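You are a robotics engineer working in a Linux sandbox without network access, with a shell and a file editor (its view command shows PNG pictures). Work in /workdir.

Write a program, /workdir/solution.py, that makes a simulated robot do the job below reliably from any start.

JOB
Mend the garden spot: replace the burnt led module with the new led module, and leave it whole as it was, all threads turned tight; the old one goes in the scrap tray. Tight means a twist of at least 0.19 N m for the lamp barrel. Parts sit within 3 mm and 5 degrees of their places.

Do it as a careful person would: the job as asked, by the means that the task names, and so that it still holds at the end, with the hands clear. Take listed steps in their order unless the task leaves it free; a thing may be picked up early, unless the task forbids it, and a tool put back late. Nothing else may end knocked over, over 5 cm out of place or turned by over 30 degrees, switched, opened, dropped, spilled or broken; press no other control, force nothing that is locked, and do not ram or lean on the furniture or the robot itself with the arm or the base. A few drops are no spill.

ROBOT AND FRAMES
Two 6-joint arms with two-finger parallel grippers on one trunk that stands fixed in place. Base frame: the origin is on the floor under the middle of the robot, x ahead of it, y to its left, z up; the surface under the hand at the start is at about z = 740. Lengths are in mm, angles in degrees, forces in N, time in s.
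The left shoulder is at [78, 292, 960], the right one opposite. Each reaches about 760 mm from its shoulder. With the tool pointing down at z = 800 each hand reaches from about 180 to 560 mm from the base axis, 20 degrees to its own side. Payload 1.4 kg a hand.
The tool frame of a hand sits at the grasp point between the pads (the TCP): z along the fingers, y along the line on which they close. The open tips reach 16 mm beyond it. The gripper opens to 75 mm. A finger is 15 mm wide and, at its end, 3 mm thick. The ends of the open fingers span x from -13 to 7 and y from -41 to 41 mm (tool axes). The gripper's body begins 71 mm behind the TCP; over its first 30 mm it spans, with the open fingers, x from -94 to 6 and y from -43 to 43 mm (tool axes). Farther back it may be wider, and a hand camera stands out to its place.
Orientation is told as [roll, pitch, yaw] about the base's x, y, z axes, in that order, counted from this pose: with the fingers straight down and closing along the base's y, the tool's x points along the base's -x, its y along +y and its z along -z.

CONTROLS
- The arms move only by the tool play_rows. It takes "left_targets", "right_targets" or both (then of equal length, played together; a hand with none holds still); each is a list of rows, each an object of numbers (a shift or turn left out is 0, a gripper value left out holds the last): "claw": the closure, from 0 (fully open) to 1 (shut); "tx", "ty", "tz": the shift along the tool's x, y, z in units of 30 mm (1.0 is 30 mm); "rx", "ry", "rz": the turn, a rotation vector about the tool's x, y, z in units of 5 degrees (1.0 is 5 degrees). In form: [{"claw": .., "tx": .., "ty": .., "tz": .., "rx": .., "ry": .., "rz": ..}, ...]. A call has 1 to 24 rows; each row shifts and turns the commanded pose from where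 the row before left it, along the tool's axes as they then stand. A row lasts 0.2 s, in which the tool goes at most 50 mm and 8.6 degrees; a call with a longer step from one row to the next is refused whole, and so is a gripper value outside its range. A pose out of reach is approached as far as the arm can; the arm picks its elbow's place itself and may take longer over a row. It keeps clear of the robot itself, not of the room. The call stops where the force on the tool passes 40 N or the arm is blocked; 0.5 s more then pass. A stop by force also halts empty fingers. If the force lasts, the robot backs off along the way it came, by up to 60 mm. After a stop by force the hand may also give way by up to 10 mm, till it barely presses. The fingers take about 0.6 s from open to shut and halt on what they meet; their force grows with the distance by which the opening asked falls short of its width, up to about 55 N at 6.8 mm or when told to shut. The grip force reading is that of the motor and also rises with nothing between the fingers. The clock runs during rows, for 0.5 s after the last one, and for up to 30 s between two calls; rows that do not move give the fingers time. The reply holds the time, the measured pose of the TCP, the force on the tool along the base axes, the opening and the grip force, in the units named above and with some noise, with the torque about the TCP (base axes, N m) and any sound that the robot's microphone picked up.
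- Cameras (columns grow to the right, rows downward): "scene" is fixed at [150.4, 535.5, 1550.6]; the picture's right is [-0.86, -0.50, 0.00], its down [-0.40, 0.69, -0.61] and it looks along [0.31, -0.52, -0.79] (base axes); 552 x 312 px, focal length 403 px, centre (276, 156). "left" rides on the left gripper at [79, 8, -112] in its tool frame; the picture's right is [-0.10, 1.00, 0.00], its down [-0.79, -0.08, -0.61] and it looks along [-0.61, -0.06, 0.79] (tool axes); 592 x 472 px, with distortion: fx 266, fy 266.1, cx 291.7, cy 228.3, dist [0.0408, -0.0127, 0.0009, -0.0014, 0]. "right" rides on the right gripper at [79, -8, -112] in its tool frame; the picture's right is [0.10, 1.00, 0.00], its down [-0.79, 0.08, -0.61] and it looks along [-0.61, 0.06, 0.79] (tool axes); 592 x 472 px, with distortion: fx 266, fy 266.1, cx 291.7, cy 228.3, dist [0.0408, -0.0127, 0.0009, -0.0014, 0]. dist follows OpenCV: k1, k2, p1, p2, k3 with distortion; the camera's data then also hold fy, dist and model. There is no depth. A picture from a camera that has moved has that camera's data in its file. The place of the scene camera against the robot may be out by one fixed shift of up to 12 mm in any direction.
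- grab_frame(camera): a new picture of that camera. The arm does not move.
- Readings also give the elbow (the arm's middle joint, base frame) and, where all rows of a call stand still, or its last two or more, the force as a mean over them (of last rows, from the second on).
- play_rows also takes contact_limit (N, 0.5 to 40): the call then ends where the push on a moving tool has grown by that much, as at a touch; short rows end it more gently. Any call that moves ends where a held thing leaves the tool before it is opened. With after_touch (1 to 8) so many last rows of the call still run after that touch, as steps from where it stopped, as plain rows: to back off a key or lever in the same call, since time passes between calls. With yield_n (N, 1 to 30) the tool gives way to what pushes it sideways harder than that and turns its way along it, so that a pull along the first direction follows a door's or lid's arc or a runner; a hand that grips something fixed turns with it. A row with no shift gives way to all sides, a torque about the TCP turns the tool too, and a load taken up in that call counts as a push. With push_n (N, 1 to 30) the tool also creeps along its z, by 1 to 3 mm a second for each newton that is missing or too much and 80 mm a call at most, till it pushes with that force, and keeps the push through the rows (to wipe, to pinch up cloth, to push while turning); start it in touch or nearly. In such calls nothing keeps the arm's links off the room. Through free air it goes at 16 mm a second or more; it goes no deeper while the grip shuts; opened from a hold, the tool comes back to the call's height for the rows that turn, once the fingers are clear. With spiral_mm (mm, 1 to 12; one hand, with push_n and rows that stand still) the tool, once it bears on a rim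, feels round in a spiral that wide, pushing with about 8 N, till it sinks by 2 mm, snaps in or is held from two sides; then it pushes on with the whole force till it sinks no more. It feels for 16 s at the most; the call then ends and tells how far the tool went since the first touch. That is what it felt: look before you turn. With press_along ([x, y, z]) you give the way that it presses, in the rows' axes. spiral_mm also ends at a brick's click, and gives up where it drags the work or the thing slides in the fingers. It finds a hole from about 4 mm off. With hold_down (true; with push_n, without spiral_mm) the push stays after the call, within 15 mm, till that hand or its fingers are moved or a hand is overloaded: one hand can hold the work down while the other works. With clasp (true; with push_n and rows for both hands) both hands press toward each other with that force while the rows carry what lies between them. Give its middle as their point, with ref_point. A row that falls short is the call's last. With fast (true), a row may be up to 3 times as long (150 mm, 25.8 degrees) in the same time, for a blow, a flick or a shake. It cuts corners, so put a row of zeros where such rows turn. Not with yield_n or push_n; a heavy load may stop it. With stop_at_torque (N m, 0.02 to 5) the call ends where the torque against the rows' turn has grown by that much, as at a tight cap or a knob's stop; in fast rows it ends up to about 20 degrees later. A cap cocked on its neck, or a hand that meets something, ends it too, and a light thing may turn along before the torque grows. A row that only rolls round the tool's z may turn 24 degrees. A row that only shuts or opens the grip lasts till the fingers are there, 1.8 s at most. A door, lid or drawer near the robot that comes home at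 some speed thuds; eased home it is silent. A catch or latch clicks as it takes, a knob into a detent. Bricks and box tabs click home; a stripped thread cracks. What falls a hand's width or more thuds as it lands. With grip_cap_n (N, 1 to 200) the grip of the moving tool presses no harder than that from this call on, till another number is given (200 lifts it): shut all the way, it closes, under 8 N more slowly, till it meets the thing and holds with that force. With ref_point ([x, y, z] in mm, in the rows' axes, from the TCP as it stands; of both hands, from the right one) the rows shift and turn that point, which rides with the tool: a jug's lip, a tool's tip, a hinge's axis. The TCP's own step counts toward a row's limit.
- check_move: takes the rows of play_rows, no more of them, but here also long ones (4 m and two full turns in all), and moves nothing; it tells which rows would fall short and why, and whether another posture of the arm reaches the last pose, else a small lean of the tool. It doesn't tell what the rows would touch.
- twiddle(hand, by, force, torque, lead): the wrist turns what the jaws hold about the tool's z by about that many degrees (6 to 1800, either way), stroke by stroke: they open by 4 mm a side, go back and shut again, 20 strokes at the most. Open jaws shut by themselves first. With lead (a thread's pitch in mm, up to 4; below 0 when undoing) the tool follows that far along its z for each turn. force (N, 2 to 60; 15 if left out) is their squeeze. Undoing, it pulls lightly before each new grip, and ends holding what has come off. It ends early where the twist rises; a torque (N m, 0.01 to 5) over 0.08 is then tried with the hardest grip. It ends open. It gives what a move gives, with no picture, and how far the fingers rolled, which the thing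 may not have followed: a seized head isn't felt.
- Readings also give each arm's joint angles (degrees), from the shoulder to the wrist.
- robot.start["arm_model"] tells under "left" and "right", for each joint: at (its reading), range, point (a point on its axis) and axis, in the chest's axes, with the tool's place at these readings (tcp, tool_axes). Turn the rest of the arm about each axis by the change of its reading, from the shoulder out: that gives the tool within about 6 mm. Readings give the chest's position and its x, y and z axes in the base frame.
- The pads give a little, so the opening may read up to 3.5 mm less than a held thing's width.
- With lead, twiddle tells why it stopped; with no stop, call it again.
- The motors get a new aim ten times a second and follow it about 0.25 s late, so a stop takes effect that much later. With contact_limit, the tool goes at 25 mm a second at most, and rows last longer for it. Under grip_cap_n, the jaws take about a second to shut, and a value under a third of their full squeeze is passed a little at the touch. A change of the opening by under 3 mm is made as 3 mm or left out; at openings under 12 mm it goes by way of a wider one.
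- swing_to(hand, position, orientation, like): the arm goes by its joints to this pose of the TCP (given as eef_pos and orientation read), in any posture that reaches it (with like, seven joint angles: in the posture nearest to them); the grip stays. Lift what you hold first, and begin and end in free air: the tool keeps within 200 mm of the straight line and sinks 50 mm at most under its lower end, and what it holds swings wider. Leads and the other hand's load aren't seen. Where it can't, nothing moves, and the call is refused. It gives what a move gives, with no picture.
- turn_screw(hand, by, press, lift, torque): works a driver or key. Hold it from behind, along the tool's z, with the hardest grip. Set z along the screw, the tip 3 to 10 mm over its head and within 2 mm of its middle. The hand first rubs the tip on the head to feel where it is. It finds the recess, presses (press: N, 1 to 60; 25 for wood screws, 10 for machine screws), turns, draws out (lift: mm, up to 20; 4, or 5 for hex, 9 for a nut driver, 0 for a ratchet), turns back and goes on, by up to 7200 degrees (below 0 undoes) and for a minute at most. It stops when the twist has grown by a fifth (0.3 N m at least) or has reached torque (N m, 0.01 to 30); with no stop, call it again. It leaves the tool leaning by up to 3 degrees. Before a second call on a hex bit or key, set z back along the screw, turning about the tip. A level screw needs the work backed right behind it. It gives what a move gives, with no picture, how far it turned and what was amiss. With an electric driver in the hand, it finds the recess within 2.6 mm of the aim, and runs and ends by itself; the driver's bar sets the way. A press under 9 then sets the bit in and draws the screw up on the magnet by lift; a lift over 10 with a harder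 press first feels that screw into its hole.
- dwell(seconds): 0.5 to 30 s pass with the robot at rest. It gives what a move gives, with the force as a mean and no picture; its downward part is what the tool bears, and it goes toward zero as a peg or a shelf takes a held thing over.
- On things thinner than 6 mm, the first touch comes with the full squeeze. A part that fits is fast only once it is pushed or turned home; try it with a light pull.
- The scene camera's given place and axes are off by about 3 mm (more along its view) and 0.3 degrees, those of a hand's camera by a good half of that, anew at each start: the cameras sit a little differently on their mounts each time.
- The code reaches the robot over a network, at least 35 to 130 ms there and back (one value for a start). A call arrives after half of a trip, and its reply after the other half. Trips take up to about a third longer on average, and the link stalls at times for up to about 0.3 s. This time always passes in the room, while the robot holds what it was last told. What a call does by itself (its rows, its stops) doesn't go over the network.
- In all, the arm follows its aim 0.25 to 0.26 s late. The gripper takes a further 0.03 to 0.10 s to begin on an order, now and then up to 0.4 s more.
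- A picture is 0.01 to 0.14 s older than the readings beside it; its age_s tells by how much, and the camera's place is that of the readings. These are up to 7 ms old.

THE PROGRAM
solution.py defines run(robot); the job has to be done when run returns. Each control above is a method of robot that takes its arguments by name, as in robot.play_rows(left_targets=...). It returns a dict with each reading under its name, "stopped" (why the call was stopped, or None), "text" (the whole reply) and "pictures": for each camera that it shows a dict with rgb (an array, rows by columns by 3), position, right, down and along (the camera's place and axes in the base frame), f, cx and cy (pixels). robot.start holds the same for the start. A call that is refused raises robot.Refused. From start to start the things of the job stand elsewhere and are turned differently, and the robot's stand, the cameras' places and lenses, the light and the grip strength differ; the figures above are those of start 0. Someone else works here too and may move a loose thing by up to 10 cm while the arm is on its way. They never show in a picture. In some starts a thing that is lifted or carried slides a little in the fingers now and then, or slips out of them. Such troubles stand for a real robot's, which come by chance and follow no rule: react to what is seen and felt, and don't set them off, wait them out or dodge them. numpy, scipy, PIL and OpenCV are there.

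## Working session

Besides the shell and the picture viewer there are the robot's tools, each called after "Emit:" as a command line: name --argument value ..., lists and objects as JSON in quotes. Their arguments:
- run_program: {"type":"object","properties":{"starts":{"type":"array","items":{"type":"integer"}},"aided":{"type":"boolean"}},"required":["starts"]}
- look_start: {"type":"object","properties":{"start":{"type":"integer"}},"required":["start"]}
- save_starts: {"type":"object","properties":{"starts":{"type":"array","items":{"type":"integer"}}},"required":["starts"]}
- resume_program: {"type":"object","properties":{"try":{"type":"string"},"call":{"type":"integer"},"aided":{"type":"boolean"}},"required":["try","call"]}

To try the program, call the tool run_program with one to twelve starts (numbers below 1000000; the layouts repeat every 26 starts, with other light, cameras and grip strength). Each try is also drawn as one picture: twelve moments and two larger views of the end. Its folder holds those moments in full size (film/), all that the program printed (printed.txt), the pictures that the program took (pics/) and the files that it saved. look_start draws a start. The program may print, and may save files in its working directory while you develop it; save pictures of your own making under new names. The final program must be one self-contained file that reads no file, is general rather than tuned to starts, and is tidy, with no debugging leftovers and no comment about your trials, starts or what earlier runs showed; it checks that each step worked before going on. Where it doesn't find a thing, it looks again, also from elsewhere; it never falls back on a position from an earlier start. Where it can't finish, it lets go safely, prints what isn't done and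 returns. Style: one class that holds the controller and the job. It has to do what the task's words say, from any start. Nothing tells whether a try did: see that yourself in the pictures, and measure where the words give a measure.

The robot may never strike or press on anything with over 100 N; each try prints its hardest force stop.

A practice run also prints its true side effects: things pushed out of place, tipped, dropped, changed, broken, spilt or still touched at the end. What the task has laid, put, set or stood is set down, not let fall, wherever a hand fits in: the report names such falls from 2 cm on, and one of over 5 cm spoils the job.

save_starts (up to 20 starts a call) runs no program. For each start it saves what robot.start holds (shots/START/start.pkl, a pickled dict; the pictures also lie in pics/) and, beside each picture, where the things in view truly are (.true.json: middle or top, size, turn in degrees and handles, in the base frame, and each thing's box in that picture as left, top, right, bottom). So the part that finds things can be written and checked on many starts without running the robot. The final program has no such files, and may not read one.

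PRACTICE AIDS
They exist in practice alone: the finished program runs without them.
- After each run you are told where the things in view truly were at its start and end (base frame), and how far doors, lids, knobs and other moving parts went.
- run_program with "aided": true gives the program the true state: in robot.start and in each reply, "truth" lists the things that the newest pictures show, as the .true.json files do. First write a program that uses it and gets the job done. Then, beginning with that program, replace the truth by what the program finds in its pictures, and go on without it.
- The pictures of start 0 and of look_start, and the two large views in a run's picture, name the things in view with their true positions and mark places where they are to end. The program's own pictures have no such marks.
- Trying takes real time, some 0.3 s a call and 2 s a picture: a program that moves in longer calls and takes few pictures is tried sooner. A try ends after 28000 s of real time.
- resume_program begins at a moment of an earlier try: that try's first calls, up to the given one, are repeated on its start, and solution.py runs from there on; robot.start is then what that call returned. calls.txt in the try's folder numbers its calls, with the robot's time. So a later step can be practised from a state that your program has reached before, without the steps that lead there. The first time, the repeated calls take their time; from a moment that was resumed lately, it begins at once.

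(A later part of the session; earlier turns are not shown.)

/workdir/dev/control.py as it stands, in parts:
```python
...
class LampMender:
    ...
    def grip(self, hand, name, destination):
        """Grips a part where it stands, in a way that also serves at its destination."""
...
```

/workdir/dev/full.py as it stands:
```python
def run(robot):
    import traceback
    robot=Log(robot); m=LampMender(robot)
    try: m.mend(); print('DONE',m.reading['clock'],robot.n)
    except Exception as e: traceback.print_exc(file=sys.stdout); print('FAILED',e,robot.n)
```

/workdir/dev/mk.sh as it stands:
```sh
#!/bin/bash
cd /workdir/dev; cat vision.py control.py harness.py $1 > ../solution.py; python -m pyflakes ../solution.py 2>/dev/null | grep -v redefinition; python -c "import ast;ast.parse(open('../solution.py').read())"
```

Emit:
resume_program --try "runs/022_start6" --call 200 --aided true

```text
start 6: the program ran to its end; ended at 744 s after 363 calls; force stops 0; side effects: spot led is still touched; picture: runs/023_start6/film.png
truly, at the start (base frame, mm): led module middle [340.0, 171.0, 751.0], turned -54.0 degrees; daylight lens middle [360.0, -7.0, 842.0], turned -90.0 degrees; honeycomb louvre middle [360.0, -7.0, 852.0], turned -90.0 degrees; lamp barrel middle [360.0, -7.0, 827.0], turned -90.0 degrees; scrap tray top [331.0, -324.0, 744.0], turned -122.0 degrees; spares tray middle [340.0, 171.0, 747.0], turned -54.0 degrees; scrap tray middle [331.0, -324.0, 754.0], turned -122.0 degrees; leaflet middle [604.0, -27.0, 873.0], turned -93.0 degrees
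truly, at the end (base frame, mm): led module middle [360.0, -7.0, 821.0], turned -80.0 degrees; beam reflector middle [248.0, -58.0, 759.0], turned -106.0 degrees; daylight lens middle [248.0, -59.0, 782.0], turned -106.0 degrees; honeycomb louvre middle [248.0, -59.0, 792.0], turned -106.0 degrees; lamp barrel middle [264.0, 63.0, 775.0], turned -51.0 degrees; burnt led module middle [333.0, -327.0, 751.0], turned -141.0 degrees; scrap tray top [331.0, -324.0, 744.0], turned -122.0 degrees; spares tray middle [340.0, 171.0, 747.0], turned -54.0 degrees; leaflet middle [604.0, -27.0, 873.0], turned -93.0 degrees; scrap tray middle [331.0, -324.0, 754.0], turned -122.0 degrees
and): the force on the tool changed by as much as was asked; the c
      truth module[361, -6, 812] t1 y-80|
   look #333 left 482 0.94  at [ 2.   0.4 86.6]/1.2 surprise [ 1.  -0.2  0.2 -0.2 -0.   0. ] F [-2.4, 2.0, -1.0] gap 26.6
   measure new led [ 1.9  0.3 65. ]/0.4 49 1.0 [ 0.   0.   0.  -0.  -0.1  0. ]
HELD AT [ 1.88  0.3  65.04]
> release (left) t=705 #333
      truth module[360, -7, 807] t0 y-81|
   look #337 left 495 0.94  at [  1.5   0.6 109.1]/1.5 surprise [-1.   0.8 -0.   0.3  0.2  0. ] F [0.4, 0.4, -1.0] gap 49.6
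   measure new led [-0.2 -1.  60.2]/0.5 33 0.89 [-0.2 -1.   0.2 -0.5 -0.2 -0. ]
   look #340 left 370 0.92  at [-25.5  25.4 101.7]/24.5 surprise [ 5.1 -4.2  1.7 -1.5 -1.8 -0.4] F [1.5, -1.6, -0.8] gap 49.6
   measure new led [-0.1 -1.  60.5]/0.8 41 0.95 [-0.1 -1.   0.5 -0.6 -0.6  0. ]
   look #343 left 372 0.86  at [-30.9  -2.5 105.7]/24.6 surprise [-0.7  0.7  0.2  0.2 -0.1  1.2] F [-0.6, 0.5, 0.0] gap 49.6
   measure new led [ 0.4 -0.4 60.7]/0.7 40 0.98 [ 0.4 -0.4  0.7  0.  -0.7 -0. ]
   look #346 left 319 0.88  at [  0.8  29.4 106.8]/25.5 surprise [-1.6  0.7  1.7  0.1  0.5 -1.3] F [-1.0, 1.7, 0.0] gap 49.6
   measure new led [-0.6 -0.4 60.8]/0.9 43 0.96 [-0.6 -0.4  0.8 -0.9  0.2 -0. ]
TRUTH {'name': 'led module', 'centre': [360.0, -7.0, 807.0], 'size': [28.0, 28.0, 14.0], 'yaw': -81.0, 'tilt': 0, 'foot_top_z': [800.0, 814.0]}
> fetch (left,new led,[363.44 -11.44 800.  ]) t=723 #346
> grip (left,new led,[363.44 -11.44 800.  ]) t=723 #346
   lean_for (left,new led,[363.44 -11.44 800.  ],[363.44 -11.44 800.  ]) -> 0
   look #350 left 483 0.92  at [  3.2  -0.5 104. ]/0.6 surprise [ 1.1  0.5 -1.3 -0.1  0.1  0.4] F [-2.3, 2.9, 0.0] gap 49.6
   glide [16 11] [-0.1  0.7  0.6  0.   0.2  0.1]
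   look #354 left 427 0.95  at [-0.8  0.9 93.9]/0.1 surprise [-0.7  0.1 -0.2  0.1 -0.2 -0. ] F [0.2, 0.2, 1.1] gap 49.6
   glide [6 0] [ 0.2  0.6  0.5  0.  -0.   0.2]
   look #358 left 445 0.95  at [-0.1 -0.1 82.8]/0.1 surprise [-0.3 -0.7 -0.2  0.1  0.  -0.1] F [-0.8, 0.4, 0.9] gap 49.6
      truth module[360, -7, 807] t1 y-81|
   grip (left,new led,[363.44 -11.44 800.  ]) -> True
> lift (left) t=740 #359
      truth module[361, -8, 812] t1 y-80|
      truth module[360, -7, 821] t1 y-80|
   glide [18.] [ 0.2  0.2 -3.3  0.2  0.2 -0. ]
   look #363 left 427 0.95  at [ 0.2 -0.5 95.8]/0.4 surprise [-0.5 -0.4 -1.   0.1 -0.1  0. ] F [0.4, 0.3, -1.0] gap 26.6
   measure new led [ 0.2 -0.6 74. ]/0.2 49 0.96 [ 0.4 -0.6  0.3 -0.2 -0.3 -0. ]
   lift (left) -> True
```

```bash
cd /workdir; grep -B3 -A1 "HELD AT" runs/023_start6/printed.txt | cut -c1-170; echo; grep -A12 "> release" runs/023_start6/printed.txt | grep -v "look\|release" | cut -c1-150; grep -c "grip.*False" runs/023_start6/printed.txt
```

```text
      truth module[359, -7, 807] t0 y-76|
   look #40 left 461 0.92  at [-0.4  0.  84.8]/2.4 surprise [-0.3  0.4  1.  -0.1 -0.1 -0. ] F [-2.1, 2.3, 2.3] gap 26.6
   measure new led None 24 1.0 [-0.1  0.1  0.1 -0.1 -0.1  0. ]
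HELD AT [-0.5   0.03 60.93]
> release (left) t=372 #40
--
      #98 play_rows [] stopped in row 5 (left hand): the force on the tool changed by as much as was asked; the c
   look #100 left 473 0.92  at [ 1.2  1.1 86.9]/1.7 surprise [ 0.3 -0.2  0.1  0.2  0.1  0. ] F [-2.1, 2.7, -0.2] gap 26.6
   measure new led [ 1.1  1.1 64.7]/0.4 45 0.98 [ 0.  -0.  -0.  -0.1 -0.   0. ]
HELD AT [ 1.14  1.09 64.75]
> release (left) t=438 #100
--
      #174 play_rows [] stopped in row 5 (left hand): the force on the tool changed by as much as was asked; the c
   look #176 left 398 0.93  at [-0.7  2.6 85.5]/1.5 surprise [ 0.2 -0.3  0.6  0.1 -0.2  0. ] F [-0.6, 0.9, 0.3] gap 26.6
   measure new led [-1.1  3.5 65.7]/0.8 40 0.91 [-0.5  0.9  1.2  0.4 -0.   0. ]
HELD AT [-1.08  3.54 65.72]
> release (left) t=521 #176
--
      truth module[360, -7, 809] t1 y-79|
   look #225 left 430 0.94  at [-0.3 -0.8 82.6]/0.6 surprise [ 0.3 -0.1 -0.  -0.1 -0.3 -0.1] F [-0.1, 0.9, 0.6] gap 26.6
   measure new led [ 0.1 -1.  61.4]/0.9 47 0.98 [ 0.2 -0.2 -0.2 -0.1 -0.2 -0. ]
HELD AT [ 0.07 -0.99 61.38]
> release (left) t=578 #225
--
      truth module[359, -10, 813] t1 y-79|
   look #277 left 406 0.94  at [-1.1 -2.8 87.1]/1.2 surprise [ 0.7 -2.   1.7 -0.3 -0.3 -0.2] F [-2.1, 2.7, 0.1] gap 26.6
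   measure new led [-0.6 -3.6 66. ]/0.4 45 0.94 [-0.1  0.   0.1 -0.1  0.1 -0. ]
HELD AT [-0.63 -3.59 65.95]
> release (left) t=639 #277
--
      truth module[361, -6, 812] t1 y-80|
   look #333 left 482 0.94  at [ 2.   0.4 86.6]/1.2 surprise [ 1.  -0.2  0.2 -0.2 -0.   0. ] F [-2.4, 2.0, -1.0] gap 26.6
   measure new led [ 1.9  0.3 65. ]/0.4 49 1.0 [ 0.   0.   0.  -0.  -0.1  0. ]
HELD AT [ 1.88  0.3  65.04]
> release (left) t=705 #333

   measure new led [-0.3 -0.5 60.3]/0.6 29 0.94 [-0.3 -0.5  0.3 -0.5 -0.3 -0. ]
   measure new led [ 0.  -0.5 60.4]/0.7 40 0.95 [ 0.  -0.5  0.4 -0.5 -0.5 -0. ]
   measure new led [ 0.2  0.1 60.9]/0.6 41 0.98 [ 0.2  0.1  0.9  0.  -0.6 -0. ]
   measure new led [-0.7 -0.1 60.7]/0.6 41 0.98 [-0.7 -0.1  0.7 -0.6  0.1  0. ]
TRUTH {'name': 'led module', 'centre': [359.0, -7.0, 807.0], 'size': [28.0, 28.0, 14.0], 'yaw': -76.0, 'tilt': 0, 'foot_top_z': [800.0, 814.0]}
> fetch (left,new led,[363.44 -11.44 800.  ]) t=388 #53
> grip (left,new led,[363.44 -11.44 800.  ]) t=388 #53
   lean_for (left,new led,[363.44 -11.44 800.  ],[363.44 -11.44 800.  ]) -> 0
--
      truth module[360, -8, 807] t0 y-76|
   measure new led [ 0.  -1.1 60.4]/0.6 31 0.91 [ 0.  -1.1  0.4 -0.6 -0.2 -0. ]
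   measure new led [ 0.2 -1.2 60.5]/0.6 44 0.96 [ 0.2 -1.2  0.5 -0.4 -0.5  0. ]
   measure new led [ 1.2 -0.5 60.5]/0.7 45 0.98 [ 1.2 -0.5  0.5  0.4 -0.6  0. ]
   measure new led [-0.3 -0.3 61. ]/0.7 40 0.98 [-0.3 -0.3  1.  -0.7  0.2 -0. ]
TRUTH {'name': 'led module', 'centre': [360.0, -8.0, 807.0], 'size': [28.0, 28.0, 14.0], 'yaw': -76.0, 'tilt': 0, 'foot_top_z': [800.0, 814.0]}
> fetch (left,new led,[363.44 -11.44 800.  ]) t=454 #113
> grip (left,new led,[363.44 -11.44 800.  ]) t=454 #113
--
      truth module[360, -7, 807] t0 y-78|
   measure new led [ 1.  -0.3 60. ]/1.1 30 1.0 [ 1.  -0.3  0.   0.1 -1.1  0. ]
   measure new led [ 0.7 -0.2 60.8]/0.6 41 0.95 [ 0.7 -0.2  0.8 -0.5 -0.4  0. ]
   measure new led [ 0.9  0.1 61. ]/0.6 41 0.91 [ 0.9  0.1  1.   0.1 -0.6  0. ]
   measure new led [ 0.4 -0.1 60.7]/0.6 39 0.95 [ 0.4 -0.1  0.7 -0.6  0.2 -0. ]
TRUTH {'name': 'led module', 'centre': [360.0, -7.0, 807.0], 'size': [28.0, 28.0, 14.0], 'yaw': -78.0, 'tilt': 0, 'foot_top_z': [800.0, 814.0]}
> fetch (left,new led,[363.44 -11.44 800.  ]) t=538 #189
> grip (left,new led,[363.44 -11.44 800.  ]) t=538 #189
--
      truth module[360, -8, 807] t0 y-79|
   measure new led [-0.1 -1.  60.2]/0.6 33 1.0 [-0.1 -1.   0.2 -0.6 -0.1 -0. ]
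   measure new led [ 0.2 -1.2 60.4]/0.8 42 0.95 [ 0.2 -1.2  0.4 -0.4 -0.7  0. ]
   measure new led [ 0.6 -0.5 60.7]/0.8 42 0.95 [ 0.6 -0.5  0.7  0.  -0.8 -0. ]
   measure new led [-0.4 -0.1 61. ]/0.8 40 0.98 [-0.4 -0.1  1.  -0.8  0.2 -0. ]
TRUTH {'name': 'led module', 'centre': [360.0, -8.0, 807.0], 'size': [28.0, 28.0, 14.0], 'yaw': -79.0, 'tilt': 0, 'foot_top_z': [800.0, 814.0]}
> fetch (left,new led,[363.44 -11.44 800.  ]) t=595 #238
> grip (left,new led,[363.44 -11.44 800.  ]) t=595 #238
--
      truth module[360, -7, 807] t0 y-80|
   measure new led None 24 0.92 [ 0.5  0.   0.5 -0.5 -0.3 -0. ]
   measure new led [ 0.5 -0.  60.6]/0.7 40 0.98 [ 0.5 -0.   0.6 -0.5 -0.5 -0. ]
   measure new led [ 0.8  0.5 60.9]/0.6 43 0.91 [ 0.8  0.5  0.9 -0.  -0.6  0. ]
   measure new led [-0.1 -0.1 60.5]/0.8 36 0.95 [-0.1 -0.1  0.5 -0.8  0.2 -0. ]
TRUTH {'name': 'led module', 'centre': [360.0, -7.0, 807.0], 'size': [28.0, 28.0, 14.0], 'yaw': -80.0, 'tilt': 0, 'foot_top_z': [800.0, 814.0]}
> fetch (left,new led,[363.44 -11.44 800.  ]) t=657 #290
> grip (left,new led,[363.44 -11.44 800.  ]) t=657 #290
--
      truth module[360, -7, 807] t0 y-81|
   measure new led [-0.2 -1.  60.2]/0.5 33 0.89 [-0.2 -1.   0.2 -0.5 -0.2 -0. ]
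   measure new led [-0.1 -1.  60.5]/0.8 41 0.95 [-0.1 -1.   0.5 -0.6 -0.6  0. ]
   measure new led [ 0.4 -0.4 60.7]/0.7 40 0.98 [ 0.4 -0.4  0.7  0.  -0.7 -0. ]
   measure new led [-0.6 -0.4 60.8]/0.9 43 0.96 [-0.6 -0.4  0.8 -0.9  0.2 -0. ]
TRUTH {'name': 'led module', 'centre': [360.0, -7.0, 807.0], 'size': [28.0, 28.0, 14.0], 'yaw': -81.0, 'tilt': 0, 'foot_top_z': [800.0, 814.0]}
> fetch (left,new led,[363.44 -11.44 800.  ]) t=723 #346
> grip (left,new led,[363.44 -11.44 800.  ]) t=723 #346
1
```

```bash
cd /workdir/dev; ls; wc -l vision.py control.py harness.py full.py mk.sh; cat vision.py
```

```text
__pycache__
a1.py
a2.py
a3.py
a4.py
a5.py
a6.py
b1.py
b2.py
b3.py
b4.py
b5.py
b6.py
control.py
control_v1.py
ctl0.py
d1.py
dims.py
e1.py
e2.py
e3.py
e4.py
e5.py
e6.py
e7.py
e8.py
f1.py
f2.py
f3.py
fit7.pkl
full.py
harness.py
lib0.py
libc.py
libv.py
mk.sh
ov.py
plot.py
vis0.py
vision.py
x1.py
x2.py
x3.py
x4.py
x5.py
x6.py
z1.py
  345 vision.py
  739 control.py
   89 harness.py
    5 full.py
    2 mk.sh
 1180 total
"""Mends the garden spot: barrel off, optics off, led swapped, optics on, barrel on and tight.

The hand cameras fit edge models of the parts. The clamped lamp base is the reference against
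which each arm is calibrated. Lengths are in mm; heights of parts count from their feet.
"""
import cv2
import numpy as np
from numpy.linalg import inv, norm
from scipy.ndimage import gaussian_filter1d
from scipy.optimize import least_squares
from scipy.spatial import ConvexHull

TABLE = 740.0
UP = np.array([0.0, 0.0, 1.0])
FINGERS_DOWN = np.diag([-1.0, 1.0, -1.0, 1.0])


# ---------------------------------------------------------------- geometry

def pose(position=(0, 0, 0), turn=(0, 0, 0)):
    """Homogeneous transform from a position and a rotation vector in degrees."""
    result = np.eye(4)
    result[:3, :3] = cv2.Rodrigues(np.radians(turn))[0]
    result[:3, 3] = position
    return result


def turn_of(matrix):
    return np.degrees(cv2.Rodrigues(np.array(matrix, float))[0].ravel())


def frame(position, axes):
    """Homogeneous transform from a position and three axes."""
    return pose(position, turn_of(np.transpose(axes)))


def difference(to, start):
    """Shift and turn, along the outer axes, that lead from one pose to another."""
    return np.r_[to[:3, 3] - start[:3, 3], turn_of(to[:3, :3] @ start[:3, :3].T)]


def displaced(start, change, pivot=None):
    """The pose after a shift and a turn about a pivot (else its origin), along the outer axes."""
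    pivot = start[:3, 3] if pivot is None else pivot
    return pose(pivot + change[:3], change[3:]) @ pose(-pivot) @ start


def raised(start, by):
    return pose(by * UP) @ start


def turned(start, degrees, pivot):
    return displaced(start, np.array([0, 0, 0, 0, 0, degrees]), pivot)


def apply(transform, points):
    return points @ transform[:3, :3].T + transform[:3, 3]


def unit(vectors):
    return vectors / np.maximum(norm(vectors, axis=-1, keepdims=True), 1e-12)


# ---------------------------------------------------------------- what things look like

COLOURS = {
    'ground': [(35, 75, 58), (170, 170, 158)], 'mat': [(35, 75, 58)], 'hand': [(55, 55, 53)],
    'floor': [(35, 75, 58), (170, 145, 50), (150, 45, 38)],
    'steel': [(125, 125, 120)], 'screw': [(145, 145, 140)], 'clamp': [(150, 122, 38)],
    'fins': [(45, 46, 45)], 'thread': [(150, 150, 148)], 'seat': [(100, 100, 93)],
    'ring': [(175, 167, 137)], 'socket': [(70, 70, 66)], 'copper rim': [(115, 75, 45)], 'copper': [(80, 60, 28)],
    'black': [(22, 23, 22)], 'reflector': [(165, 165, 152)], 'lens': [(100, 130, 142)],
    'scorched': [(90, 68, 48)], 'white': [(170, 170, 162), (95, 95, 90)], 'soot': [(50, 30, 12)],
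    'phosphor': [(170, 145, 30), (95, 80, 12)]}
MUTE_BRIGHTNESS = np.eye(3) - 0.2


def cylinder(radius, low, high, top, side=None, x=0.0, y=0.0):
    return np.array([x, y, radius]), low, high, top, side or top


def block(half_width, ends, low, high, top, side):
    near, far = sorted(ends)
    corners = [[half_width, near], [half_width, far], [-half_width, far], [-half_width, near]]
    return np.array(corners), low, high, top, side


BASE = [block(49.6, (-74.75, 74.75), 0, 11.9, 'steel', 'ground'), cylinder(29.8, 11.9, 50.3, 'fins'),
        cylinder(22.1, 50.3, 60.3, 'seat', 'thread'), cylinder(17.4, 60.3, 63.2, 'ring'),
        cylinder(15.2, 63.1, 63.25, 'socket'),
        *[block(21.05, (30.5 * s, 57.5 * s), 11.9, 30.3, 'clamp', 'clamp') for s in (-1, 1)],
        *[block(12, (74.75 * s, 97 * s), 0, 4, 'steel', 'ground') for s in (-1, 1)],
        *[cylinder(3.5, 30.3, 33.7, 'screw', x=x, y=y) for x in (-11, 11) for y in (-46.2, 46.2)]]
SHAPES = {
    'barrel': [cylinder(26.8, 0, 40, 'copper'), cylinder(27.3, 40, 68.5, 'copper'),
               cylinder(26.7, 68, 70, 'copper rim'), cylinder(18.3, 69.9, 70.05, 'black')],
    'optics': [cylinder(21.45, 0, 37, 'reflector'), cylinder(21.45, 37, 46, 'lens'),
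               cylinder(21.45, 46, 58, 'black')],
    'burnt led': [cylinder(14, 2.6, 11.4, 'scorched'), cylinder(9.1, 13.7, 13.9, 'white'),
                  cylinder(7, 13.8, 13.95, 'soot')],
    'new led': [cylinder(14.15, 2.6, 11.5, 'white'), cylinder(9, 13.6, 13.8, 'white'),
                cylinder(7.05, 13.7, 13.85, 'phosphor')]}
WHOLE_LAMP = BASE + [(section, low + 52, high + 52, *looks) for section, low, high, *looks in SHAPES['barrel']]
CAMERA_HULL = ConvexHull([(x, y, z) for x in (0, 105) for y in (-32, 32) for z in (-150, -88)]).equations
FINGER_OUTLINE = np.array([[-34.8, 0, -25], [-19.2, 0, 0], [-5.6, 0, 16], [6, 0, 16],
                           [6, 2.7, 16], [6, 7.6, -10.8], [6, 17.7, -35]], float)


def hand_hulls(gap):
    """Plane equations of convex pieces that enclose the hand, in the tool frame."""
    inner = gap / 2
    pieces = [[(x, s * (inner + y), z) for x, y, z in
               [(7, -0.5, 16), (-7, -0.5, 17), (7, 4, 15), (7, 0, -70), (-72, 0, -70), (7, 28, -62),
                (-60, 20, -70)]] for s in (-1, 1)]
    pieces.append([(x, y, z) for x in (-90, 9) for y in (-70, 70) for z in (-170, -62)])
    return [ConvexHull(np.array(piece, float)).equations for piece in pieces]


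# ---------------------------------------------------------------- ray casting

def project(view, points):
    """Pixels of points given in the base frame."""
    seen = apply(inv(view['camera']), points)
    x, y = np.moveaxis(seen[..., :2] / np.maximum(seen[..., 2:], 1), -1, 0)
    k1, k2, p1, p2, k3 = view['dist']
    r = np.minimum(x * x + y * y, 3)
    gain = 1 + r * (k1 + r * (k2 + r * k3))
    return np.stack([view['f'] * (x * gain + 2 * p1 * x * y + p2 * (r + 2 * x * x)) + view['cx'],
                     view['fy'] * (y * gain + p1 * (r + 2 * y * y) + 2 * p2 * x * y) + view['cy']], -1)


def in_picture(view, pixels):
    return ((pixels > 5) & (pixels < np.array(view['rgb'].shape[1::-1]) - 6)).all(-1)


def sample(image, pixels):
    pixels = pixels.astype(np.float32)
    return cv2.remap(image, pixels[..., 0], pixels[..., 1], cv2.INTER_LINEAR,
                     borderMode=cv2.BORDER_REPLICATE)


def hit_planes(origin, rays, planes):
    """Where rays enter and leave the space behind all planes."""
    slope = rays @ planes[:, :3].T
    reach = -(planes @ np.r_[origin, 1]) / np.where(abs(slope) < 1e-9, 1e-9, slope)
    entering = slope <= -1e-9
    return np.where(entering, reach, -np.inf).max(1), np.where(entering, np.inf, reach).min(1)


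def hit_prism(origin, rays, section, low, high):
    """Where rays meet an upright prism, and whether they do so on one of its ends."""
    end_in, end_out = hit_planes(origin, rays, np.array([[0, 0, 1, -high], [0, 0, -1, low]]))
    if section.ndim == 1:
        offset = origin[:2] - section[:2]
        a, b = (rays[:, :2] ** 2).sum(1) + 1e-12, rays[:, :2] @ offset
        square = b * b - a * (offset @ offset - section[2] ** 2)
        root = np.sqrt(np.maximum(square, 0))
        side_in, side_out = np.where(square > 0, (-b - root) / a, np.inf), (root - b) / a
    else:
        normals = (np.roll(section, -1, 0) - section)[:, ::-1] * [1, -1]
        planes = np.c_[normals, np.zeros(len(section)), -(normals * section).sum(1)]
        side_in, side_out = hit_planes(origin, rays, planes)
    depth = np.maximum(end_in, side_in)
    return np.where((depth < np.minimum(end_out, side_out)) & (depth > 0), depth, np.inf), end_in > side_in


def cast(view, scene, rays, ground):
    """Depth, running number of the prism, and material at which each ray ends."""
    eye = view['camera'][:3, 3]
    depth, owner = np.full(len(rays), np.inf), np.full(len(rays), -1)
    material = np.full(len(rays), ground, object)
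    prisms = [(place, prism) for place, shape in scene for prism in shape]
    for number, (place, (section, low, high, top, side)) in enumerate(prisms):
        reach, on_end = hit_prism(apply(inv(place), eye), rays @ place[:3, :3], section, low, high)
        nearer = reach < depth
        depth[nearer], owner[nearer] = reach[nearer], number
        material[nearer & on_end], material[nearer & ~on_end] = top, side
    for planes in view['hulls']:
        enter, leave = hit_planes(eye, rays, planes)
        nearer = (enter > 0) & (enter < np.minimum(leave, depth))
        depth[nearer], owner[nearer], material[nearer] = enter[nearer], -1, 'hand'
    return depth, owner, material


def along_line(corners, step):
    """Points and tangents spread over a polyline, leaving out its corners."""
    rows = [[*(a + share * (b - a)), *unit(b - a)] for a, b in zip(corners, corners[1:])
            for share in np.linspace(0, 1, max(1, int(norm(b - a) / step)) + 2)[1:-1]]
    return np.array(rows)


def contour(prism, eye, step):
    """Points and tangents on those edges of a prism that may show from the eye."""
    section, low, high = prism[:3]
    if section.ndim == 1:
        angles = np.linspace(0, 2 * np.pi, max(12, int(2 * np.pi * section[2] / step)), endpoint=False)
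        cos, sin, zero = np.cos(angles), np.sin(angles), 0 * angles
        loop = np.c_[section[0] + section[2] * cos, section[1] + section[2] * sin, zero, -sin, cos, zero]
        away = eye[:2] - section[:2]
        angles = np.arctan2(away[1], away[0]) + np.array([-1, 1]) * np.arccos(min(1, section[2] / norm(away)))
        posts = section[:2] + section[2] * np.c_[np.cos(angles), np.sin(angles)]
    else:
        loop, posts = along_line(np.pad(section[[0, 1, 2, 3, 0]], [(0, 0), (0, 1)]), step), section
    edges = [loop + [0, 0, z, 0, 0, 0] for z in ([high, low] if high - low > 1 else [high])]
    if high - low > 2 * step:
        edges += [along_line(np.array([[*post, low], [*post, high]]), step) for post in posts]
    return np.vstack(edges)


def contrast(first, second):
    """The changes of log colour that may be met when crossing from one material to another."""
    steps = [np.log(np.add(b, 12) / np.add(a, 12)) for a in COLOURS[first] for b in COLOURS[second]]
    return np.resize(np.array(steps) @ MUTE_BRIGHTNESS, (6, 3))


def visible_edges(view, scene, ground):
    """Points, tangents and contrasts of the edges that the first body of a scene shows."""
    place, shape = scene[0]
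    eye = view['camera'][:3, 3]
    step = norm(eye - place[:3, 3]) / 80
    pieces = [contour(prism, apply(inv(place), eye), step) for prism in shape]
    prism_of = np.repeat(np.arange(len(shape)), [len(piece) for piece in pieces])
    points, tangents = np.hsplit(np.vstack(pieces), 2)
    rays = apply(place, points) - eye
    pixel = unit(np.cross(rays, tangents @ place[:3, :3].T)) * norm(rays, axis=1)[:, None] / view['f']
    fan = np.vstack([rays + k * pixel for k in (0, -0.3, 0.3, -2.2, 2.2)])
    depth, owner, material = (result.reshape(5, -1) for result in cast(view, scene, fan, ground))
    keep = ((depth[0] > 1 - 1 / norm(rays, axis=1)) & (owner[1:3] == prism_of).any(0)
            & (material[1] != material[2]) & (material[1:3] == material[3:5]).all(0))
    pairs = list(zip(material[1, keep], material[2, keep]))
    table = {pair: contrast(*pair) for pair in set(pairs)}
    return points[keep], tangents[keep], np.array([table[pair] for pair in pairs]).reshape(-1, 6, 3)


def finger_edges(gap):
    """Points, tangents and contrasts of the fingers' outlines, in the tool frame."""
    outline = FINGER_OUTLINE + [0, gap / 2, 0]
    edges = np.vstack([along_line(outline, 1.5), along_line(outline[::-1] * [1, -1, 1], 1.5)])
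    contrasts = np.array([contrast(other, 'hand')[0] for other in ('mat', 'steel', 'clamp')])
    return edges[:, :3], edges[:, 3:], np.tile(contrasts, (len(edges), 1, 1))


# ---------------------------------------------------------------- fitting models to pictures

def likeness(changes, contrasts):
    """How well measured changes of log colour (edge, sample, rgb) match the expected ones."""
    along = np.einsum('nsc,nkc->nsk', changes, unit(contrasts))
    full = np.take_along_axis(norm(contrasts, axis=2), along.argmax(2), 1)
    size = along.max(2)
    aligned = size / np.maximum(norm(changes, axis=2), 1e-6)
    return np.clip(size / (0.6 * full + 0.02), 0, 1.2) * np.clip((aligned - 0.45) / 0.35, 0, 1)


def edge_normals(view, place, points, tangents):
    """Pixels of edge points and the directions, in the picture, in which contrasts are counted."""
    world = apply(place, points)
    pixels = project(view, world)
    along = unit(project(view, world + 0.1 * tangents @ place[:3, :3].T) - pixels)
    return pixels, along[:, ::-1] * [-1, 1]


def colour_steps(view, pixels, normals, contrasts, reach):
    """Offsets along the normals at which the colour steps as expected, and their scores."""
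    offsets = np.arange(-reach - 4, reach + 4.01, 0.5)
    lines = pixels[:, None] + offsets[:, None] * normals[:, None]
    along = (normals[:, ::-1] * [1, -1])[:, None]
    profile = np.mean([sample(view['rgb'], lines + k * along) for k in (-1.3, 0, 1.3)], 0)
    slope = 2 * gaussian_filter1d(profile, 1.8, axis=1, order=1)
    level = gaussian_filter1d(profile, 3, axis=1) + 12
    score = likeness(3.5 * (slope / level) @ MUTE_BRIGHTNESS, contrasts)[:, 1:-1]
    strength = norm(slope @ MUTE_BRIGHTNESS, axis=2)
    before, here, after = strength[:, :-2], strength[:, 1:-1], strength[:, 2:]
    peak = (here >= before) & (here > after) & (abs(offsets[1:-1]) <= reach) & (score > 0.2)
    exact = offsets[1:-1] + 0.25 * (before - after) / np.minimum(before - 2 * here + after, -1e-9)
    return np.where(peak, exact, 0), np.where(peak, score, 0)


def fit(view, edges_at, guess, spread, reaches, pivot=None):
    """Moves a model onto the picture's edges, held to the guess by the spread (mm and degrees).

    Returns the pose, the number of edge points that agree and their share of the visible ones.
    """
    prior = np.diag(1 / np.square(spread))
    change = np.zeros(6)
    for reach in reaches:
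        place = displaced(guess, change, pivot)
        points, tangents, contrasts = edges_at(place)
        pixels, normals = edge_normals(view, place, points, tangents)
        shown = in_picture(view, pixels)
        if shown.sum() < 15:
            return guess, 0, 0.0
        points, contrasts, pixels, normals = points[shown], contrasts[shown], pixels[shown], normals[shown]
        offsets, scores = colour_steps(view, pixels, normals, contrasts, reach)
        nudged = [project(view, apply(displaced(guess, change + small, pivot), points))
                  for small in 0.01 * np.eye(6)]
        jacobian = 100 * ((np.array(nudged) - pixels) * normals).sum(2).T
        step = np.zeros(6)
        for width in np.geomspace(reach / 2, max(0.6, reach / 8), 8):
            support = scores * np.exp(-0.5 * ((offsets - (jacobian @ step)[:, None]) / width) ** 2)
            target, support = offsets[np.arange(len(points)), support.argmax(1)], support.max(1)
            weighted = jacobian.T * support / (support + 0.15) / (1 + width) ** 2
            step = np.linalg.solve(weighted @ jacobian + prior, weighted @ target - prior @ change)
        change += step
    agree = (support > 0.05) & (abs(target - jacobian @ step) < 1.2)
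    return displaced(guess, change, pivot), int(agree.sum()), float(agree.mean())


def fit_shape(view, shape, guess, spread, reaches, others=(), ground='ground', pivot=None):
    return fit(view, lambda place: visible_edges(view, [(place, shape), *others], ground),
               guess, spread, reaches, pivot)


def scan(view, shape, centre, radius, ground='ground', count=5):
    """The likeliest places of an upright round shape on the level through a centre."""
    eye = view['camera'][:3, 3]
    height = eye[2] - centre[2]
    model = pose([eye[0] + 0.7 * height, eye[1], centre[2]])
    points, tangents, contrasts = visible_edges(dict(view, hulls=[]), [(model, shape)], ground)
    sideways = unit(np.cross(apply(model, points) - eye, tangents)) * height / 100
    steps = np.arange(-radius, radius + 1, height / 90)
    places = (centre + np.stack(np.meshgrid(steps, steps, [0]), -1)).reshape(-1, 3)
    places = places[in_picture(view, project(view, places))][:32000]
    if not len(places):
        return []
    ahead = unit((places - eye) * [1, 1, 0])
    axes = np.stack([ahead, np.cross(UP, ahead), np.broadcast_to(UP, ahead.shape)], 1)
    image = np.log(cv2.GaussianBlur(view['rgb'], (0, 0), 1) + 12) @ MUTE_BRIGHTNESS.astype(np.float32)
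    first, second = (sample(image, project(view, np.einsum('nk,pkc->npc', points + s * sideways, axes) + places))
                     for s in (-1, 1))
    score = likeness(second - first, contrasts).mean(0)
    best = []
    for _ in range(count):
        best.append(places[score.argmax()])
        score[norm(places - best[-1], axis=1) < 20] = -1
    return best


def plan_view(view, points):
    """Which of a grid of points look green, red and yellow."""
    pixels = project(view, points)
    red, green, blue = np.moveaxis(sample(cv2.GaussianBlur(view['rgb'], (0, 0), 1), pixels) + 5, -1, 0)
    shown = in_picture(view, pixels)
    return {'green': shown & (green > 1.22 * red) & (green > blue),
            'red': shown & (red > 1.9 * green) & (green < 1.4 * blue),
            'yellow': shown & (green > 1.9 * blue) & (red > green) & (red < 1.5 * green)}
```

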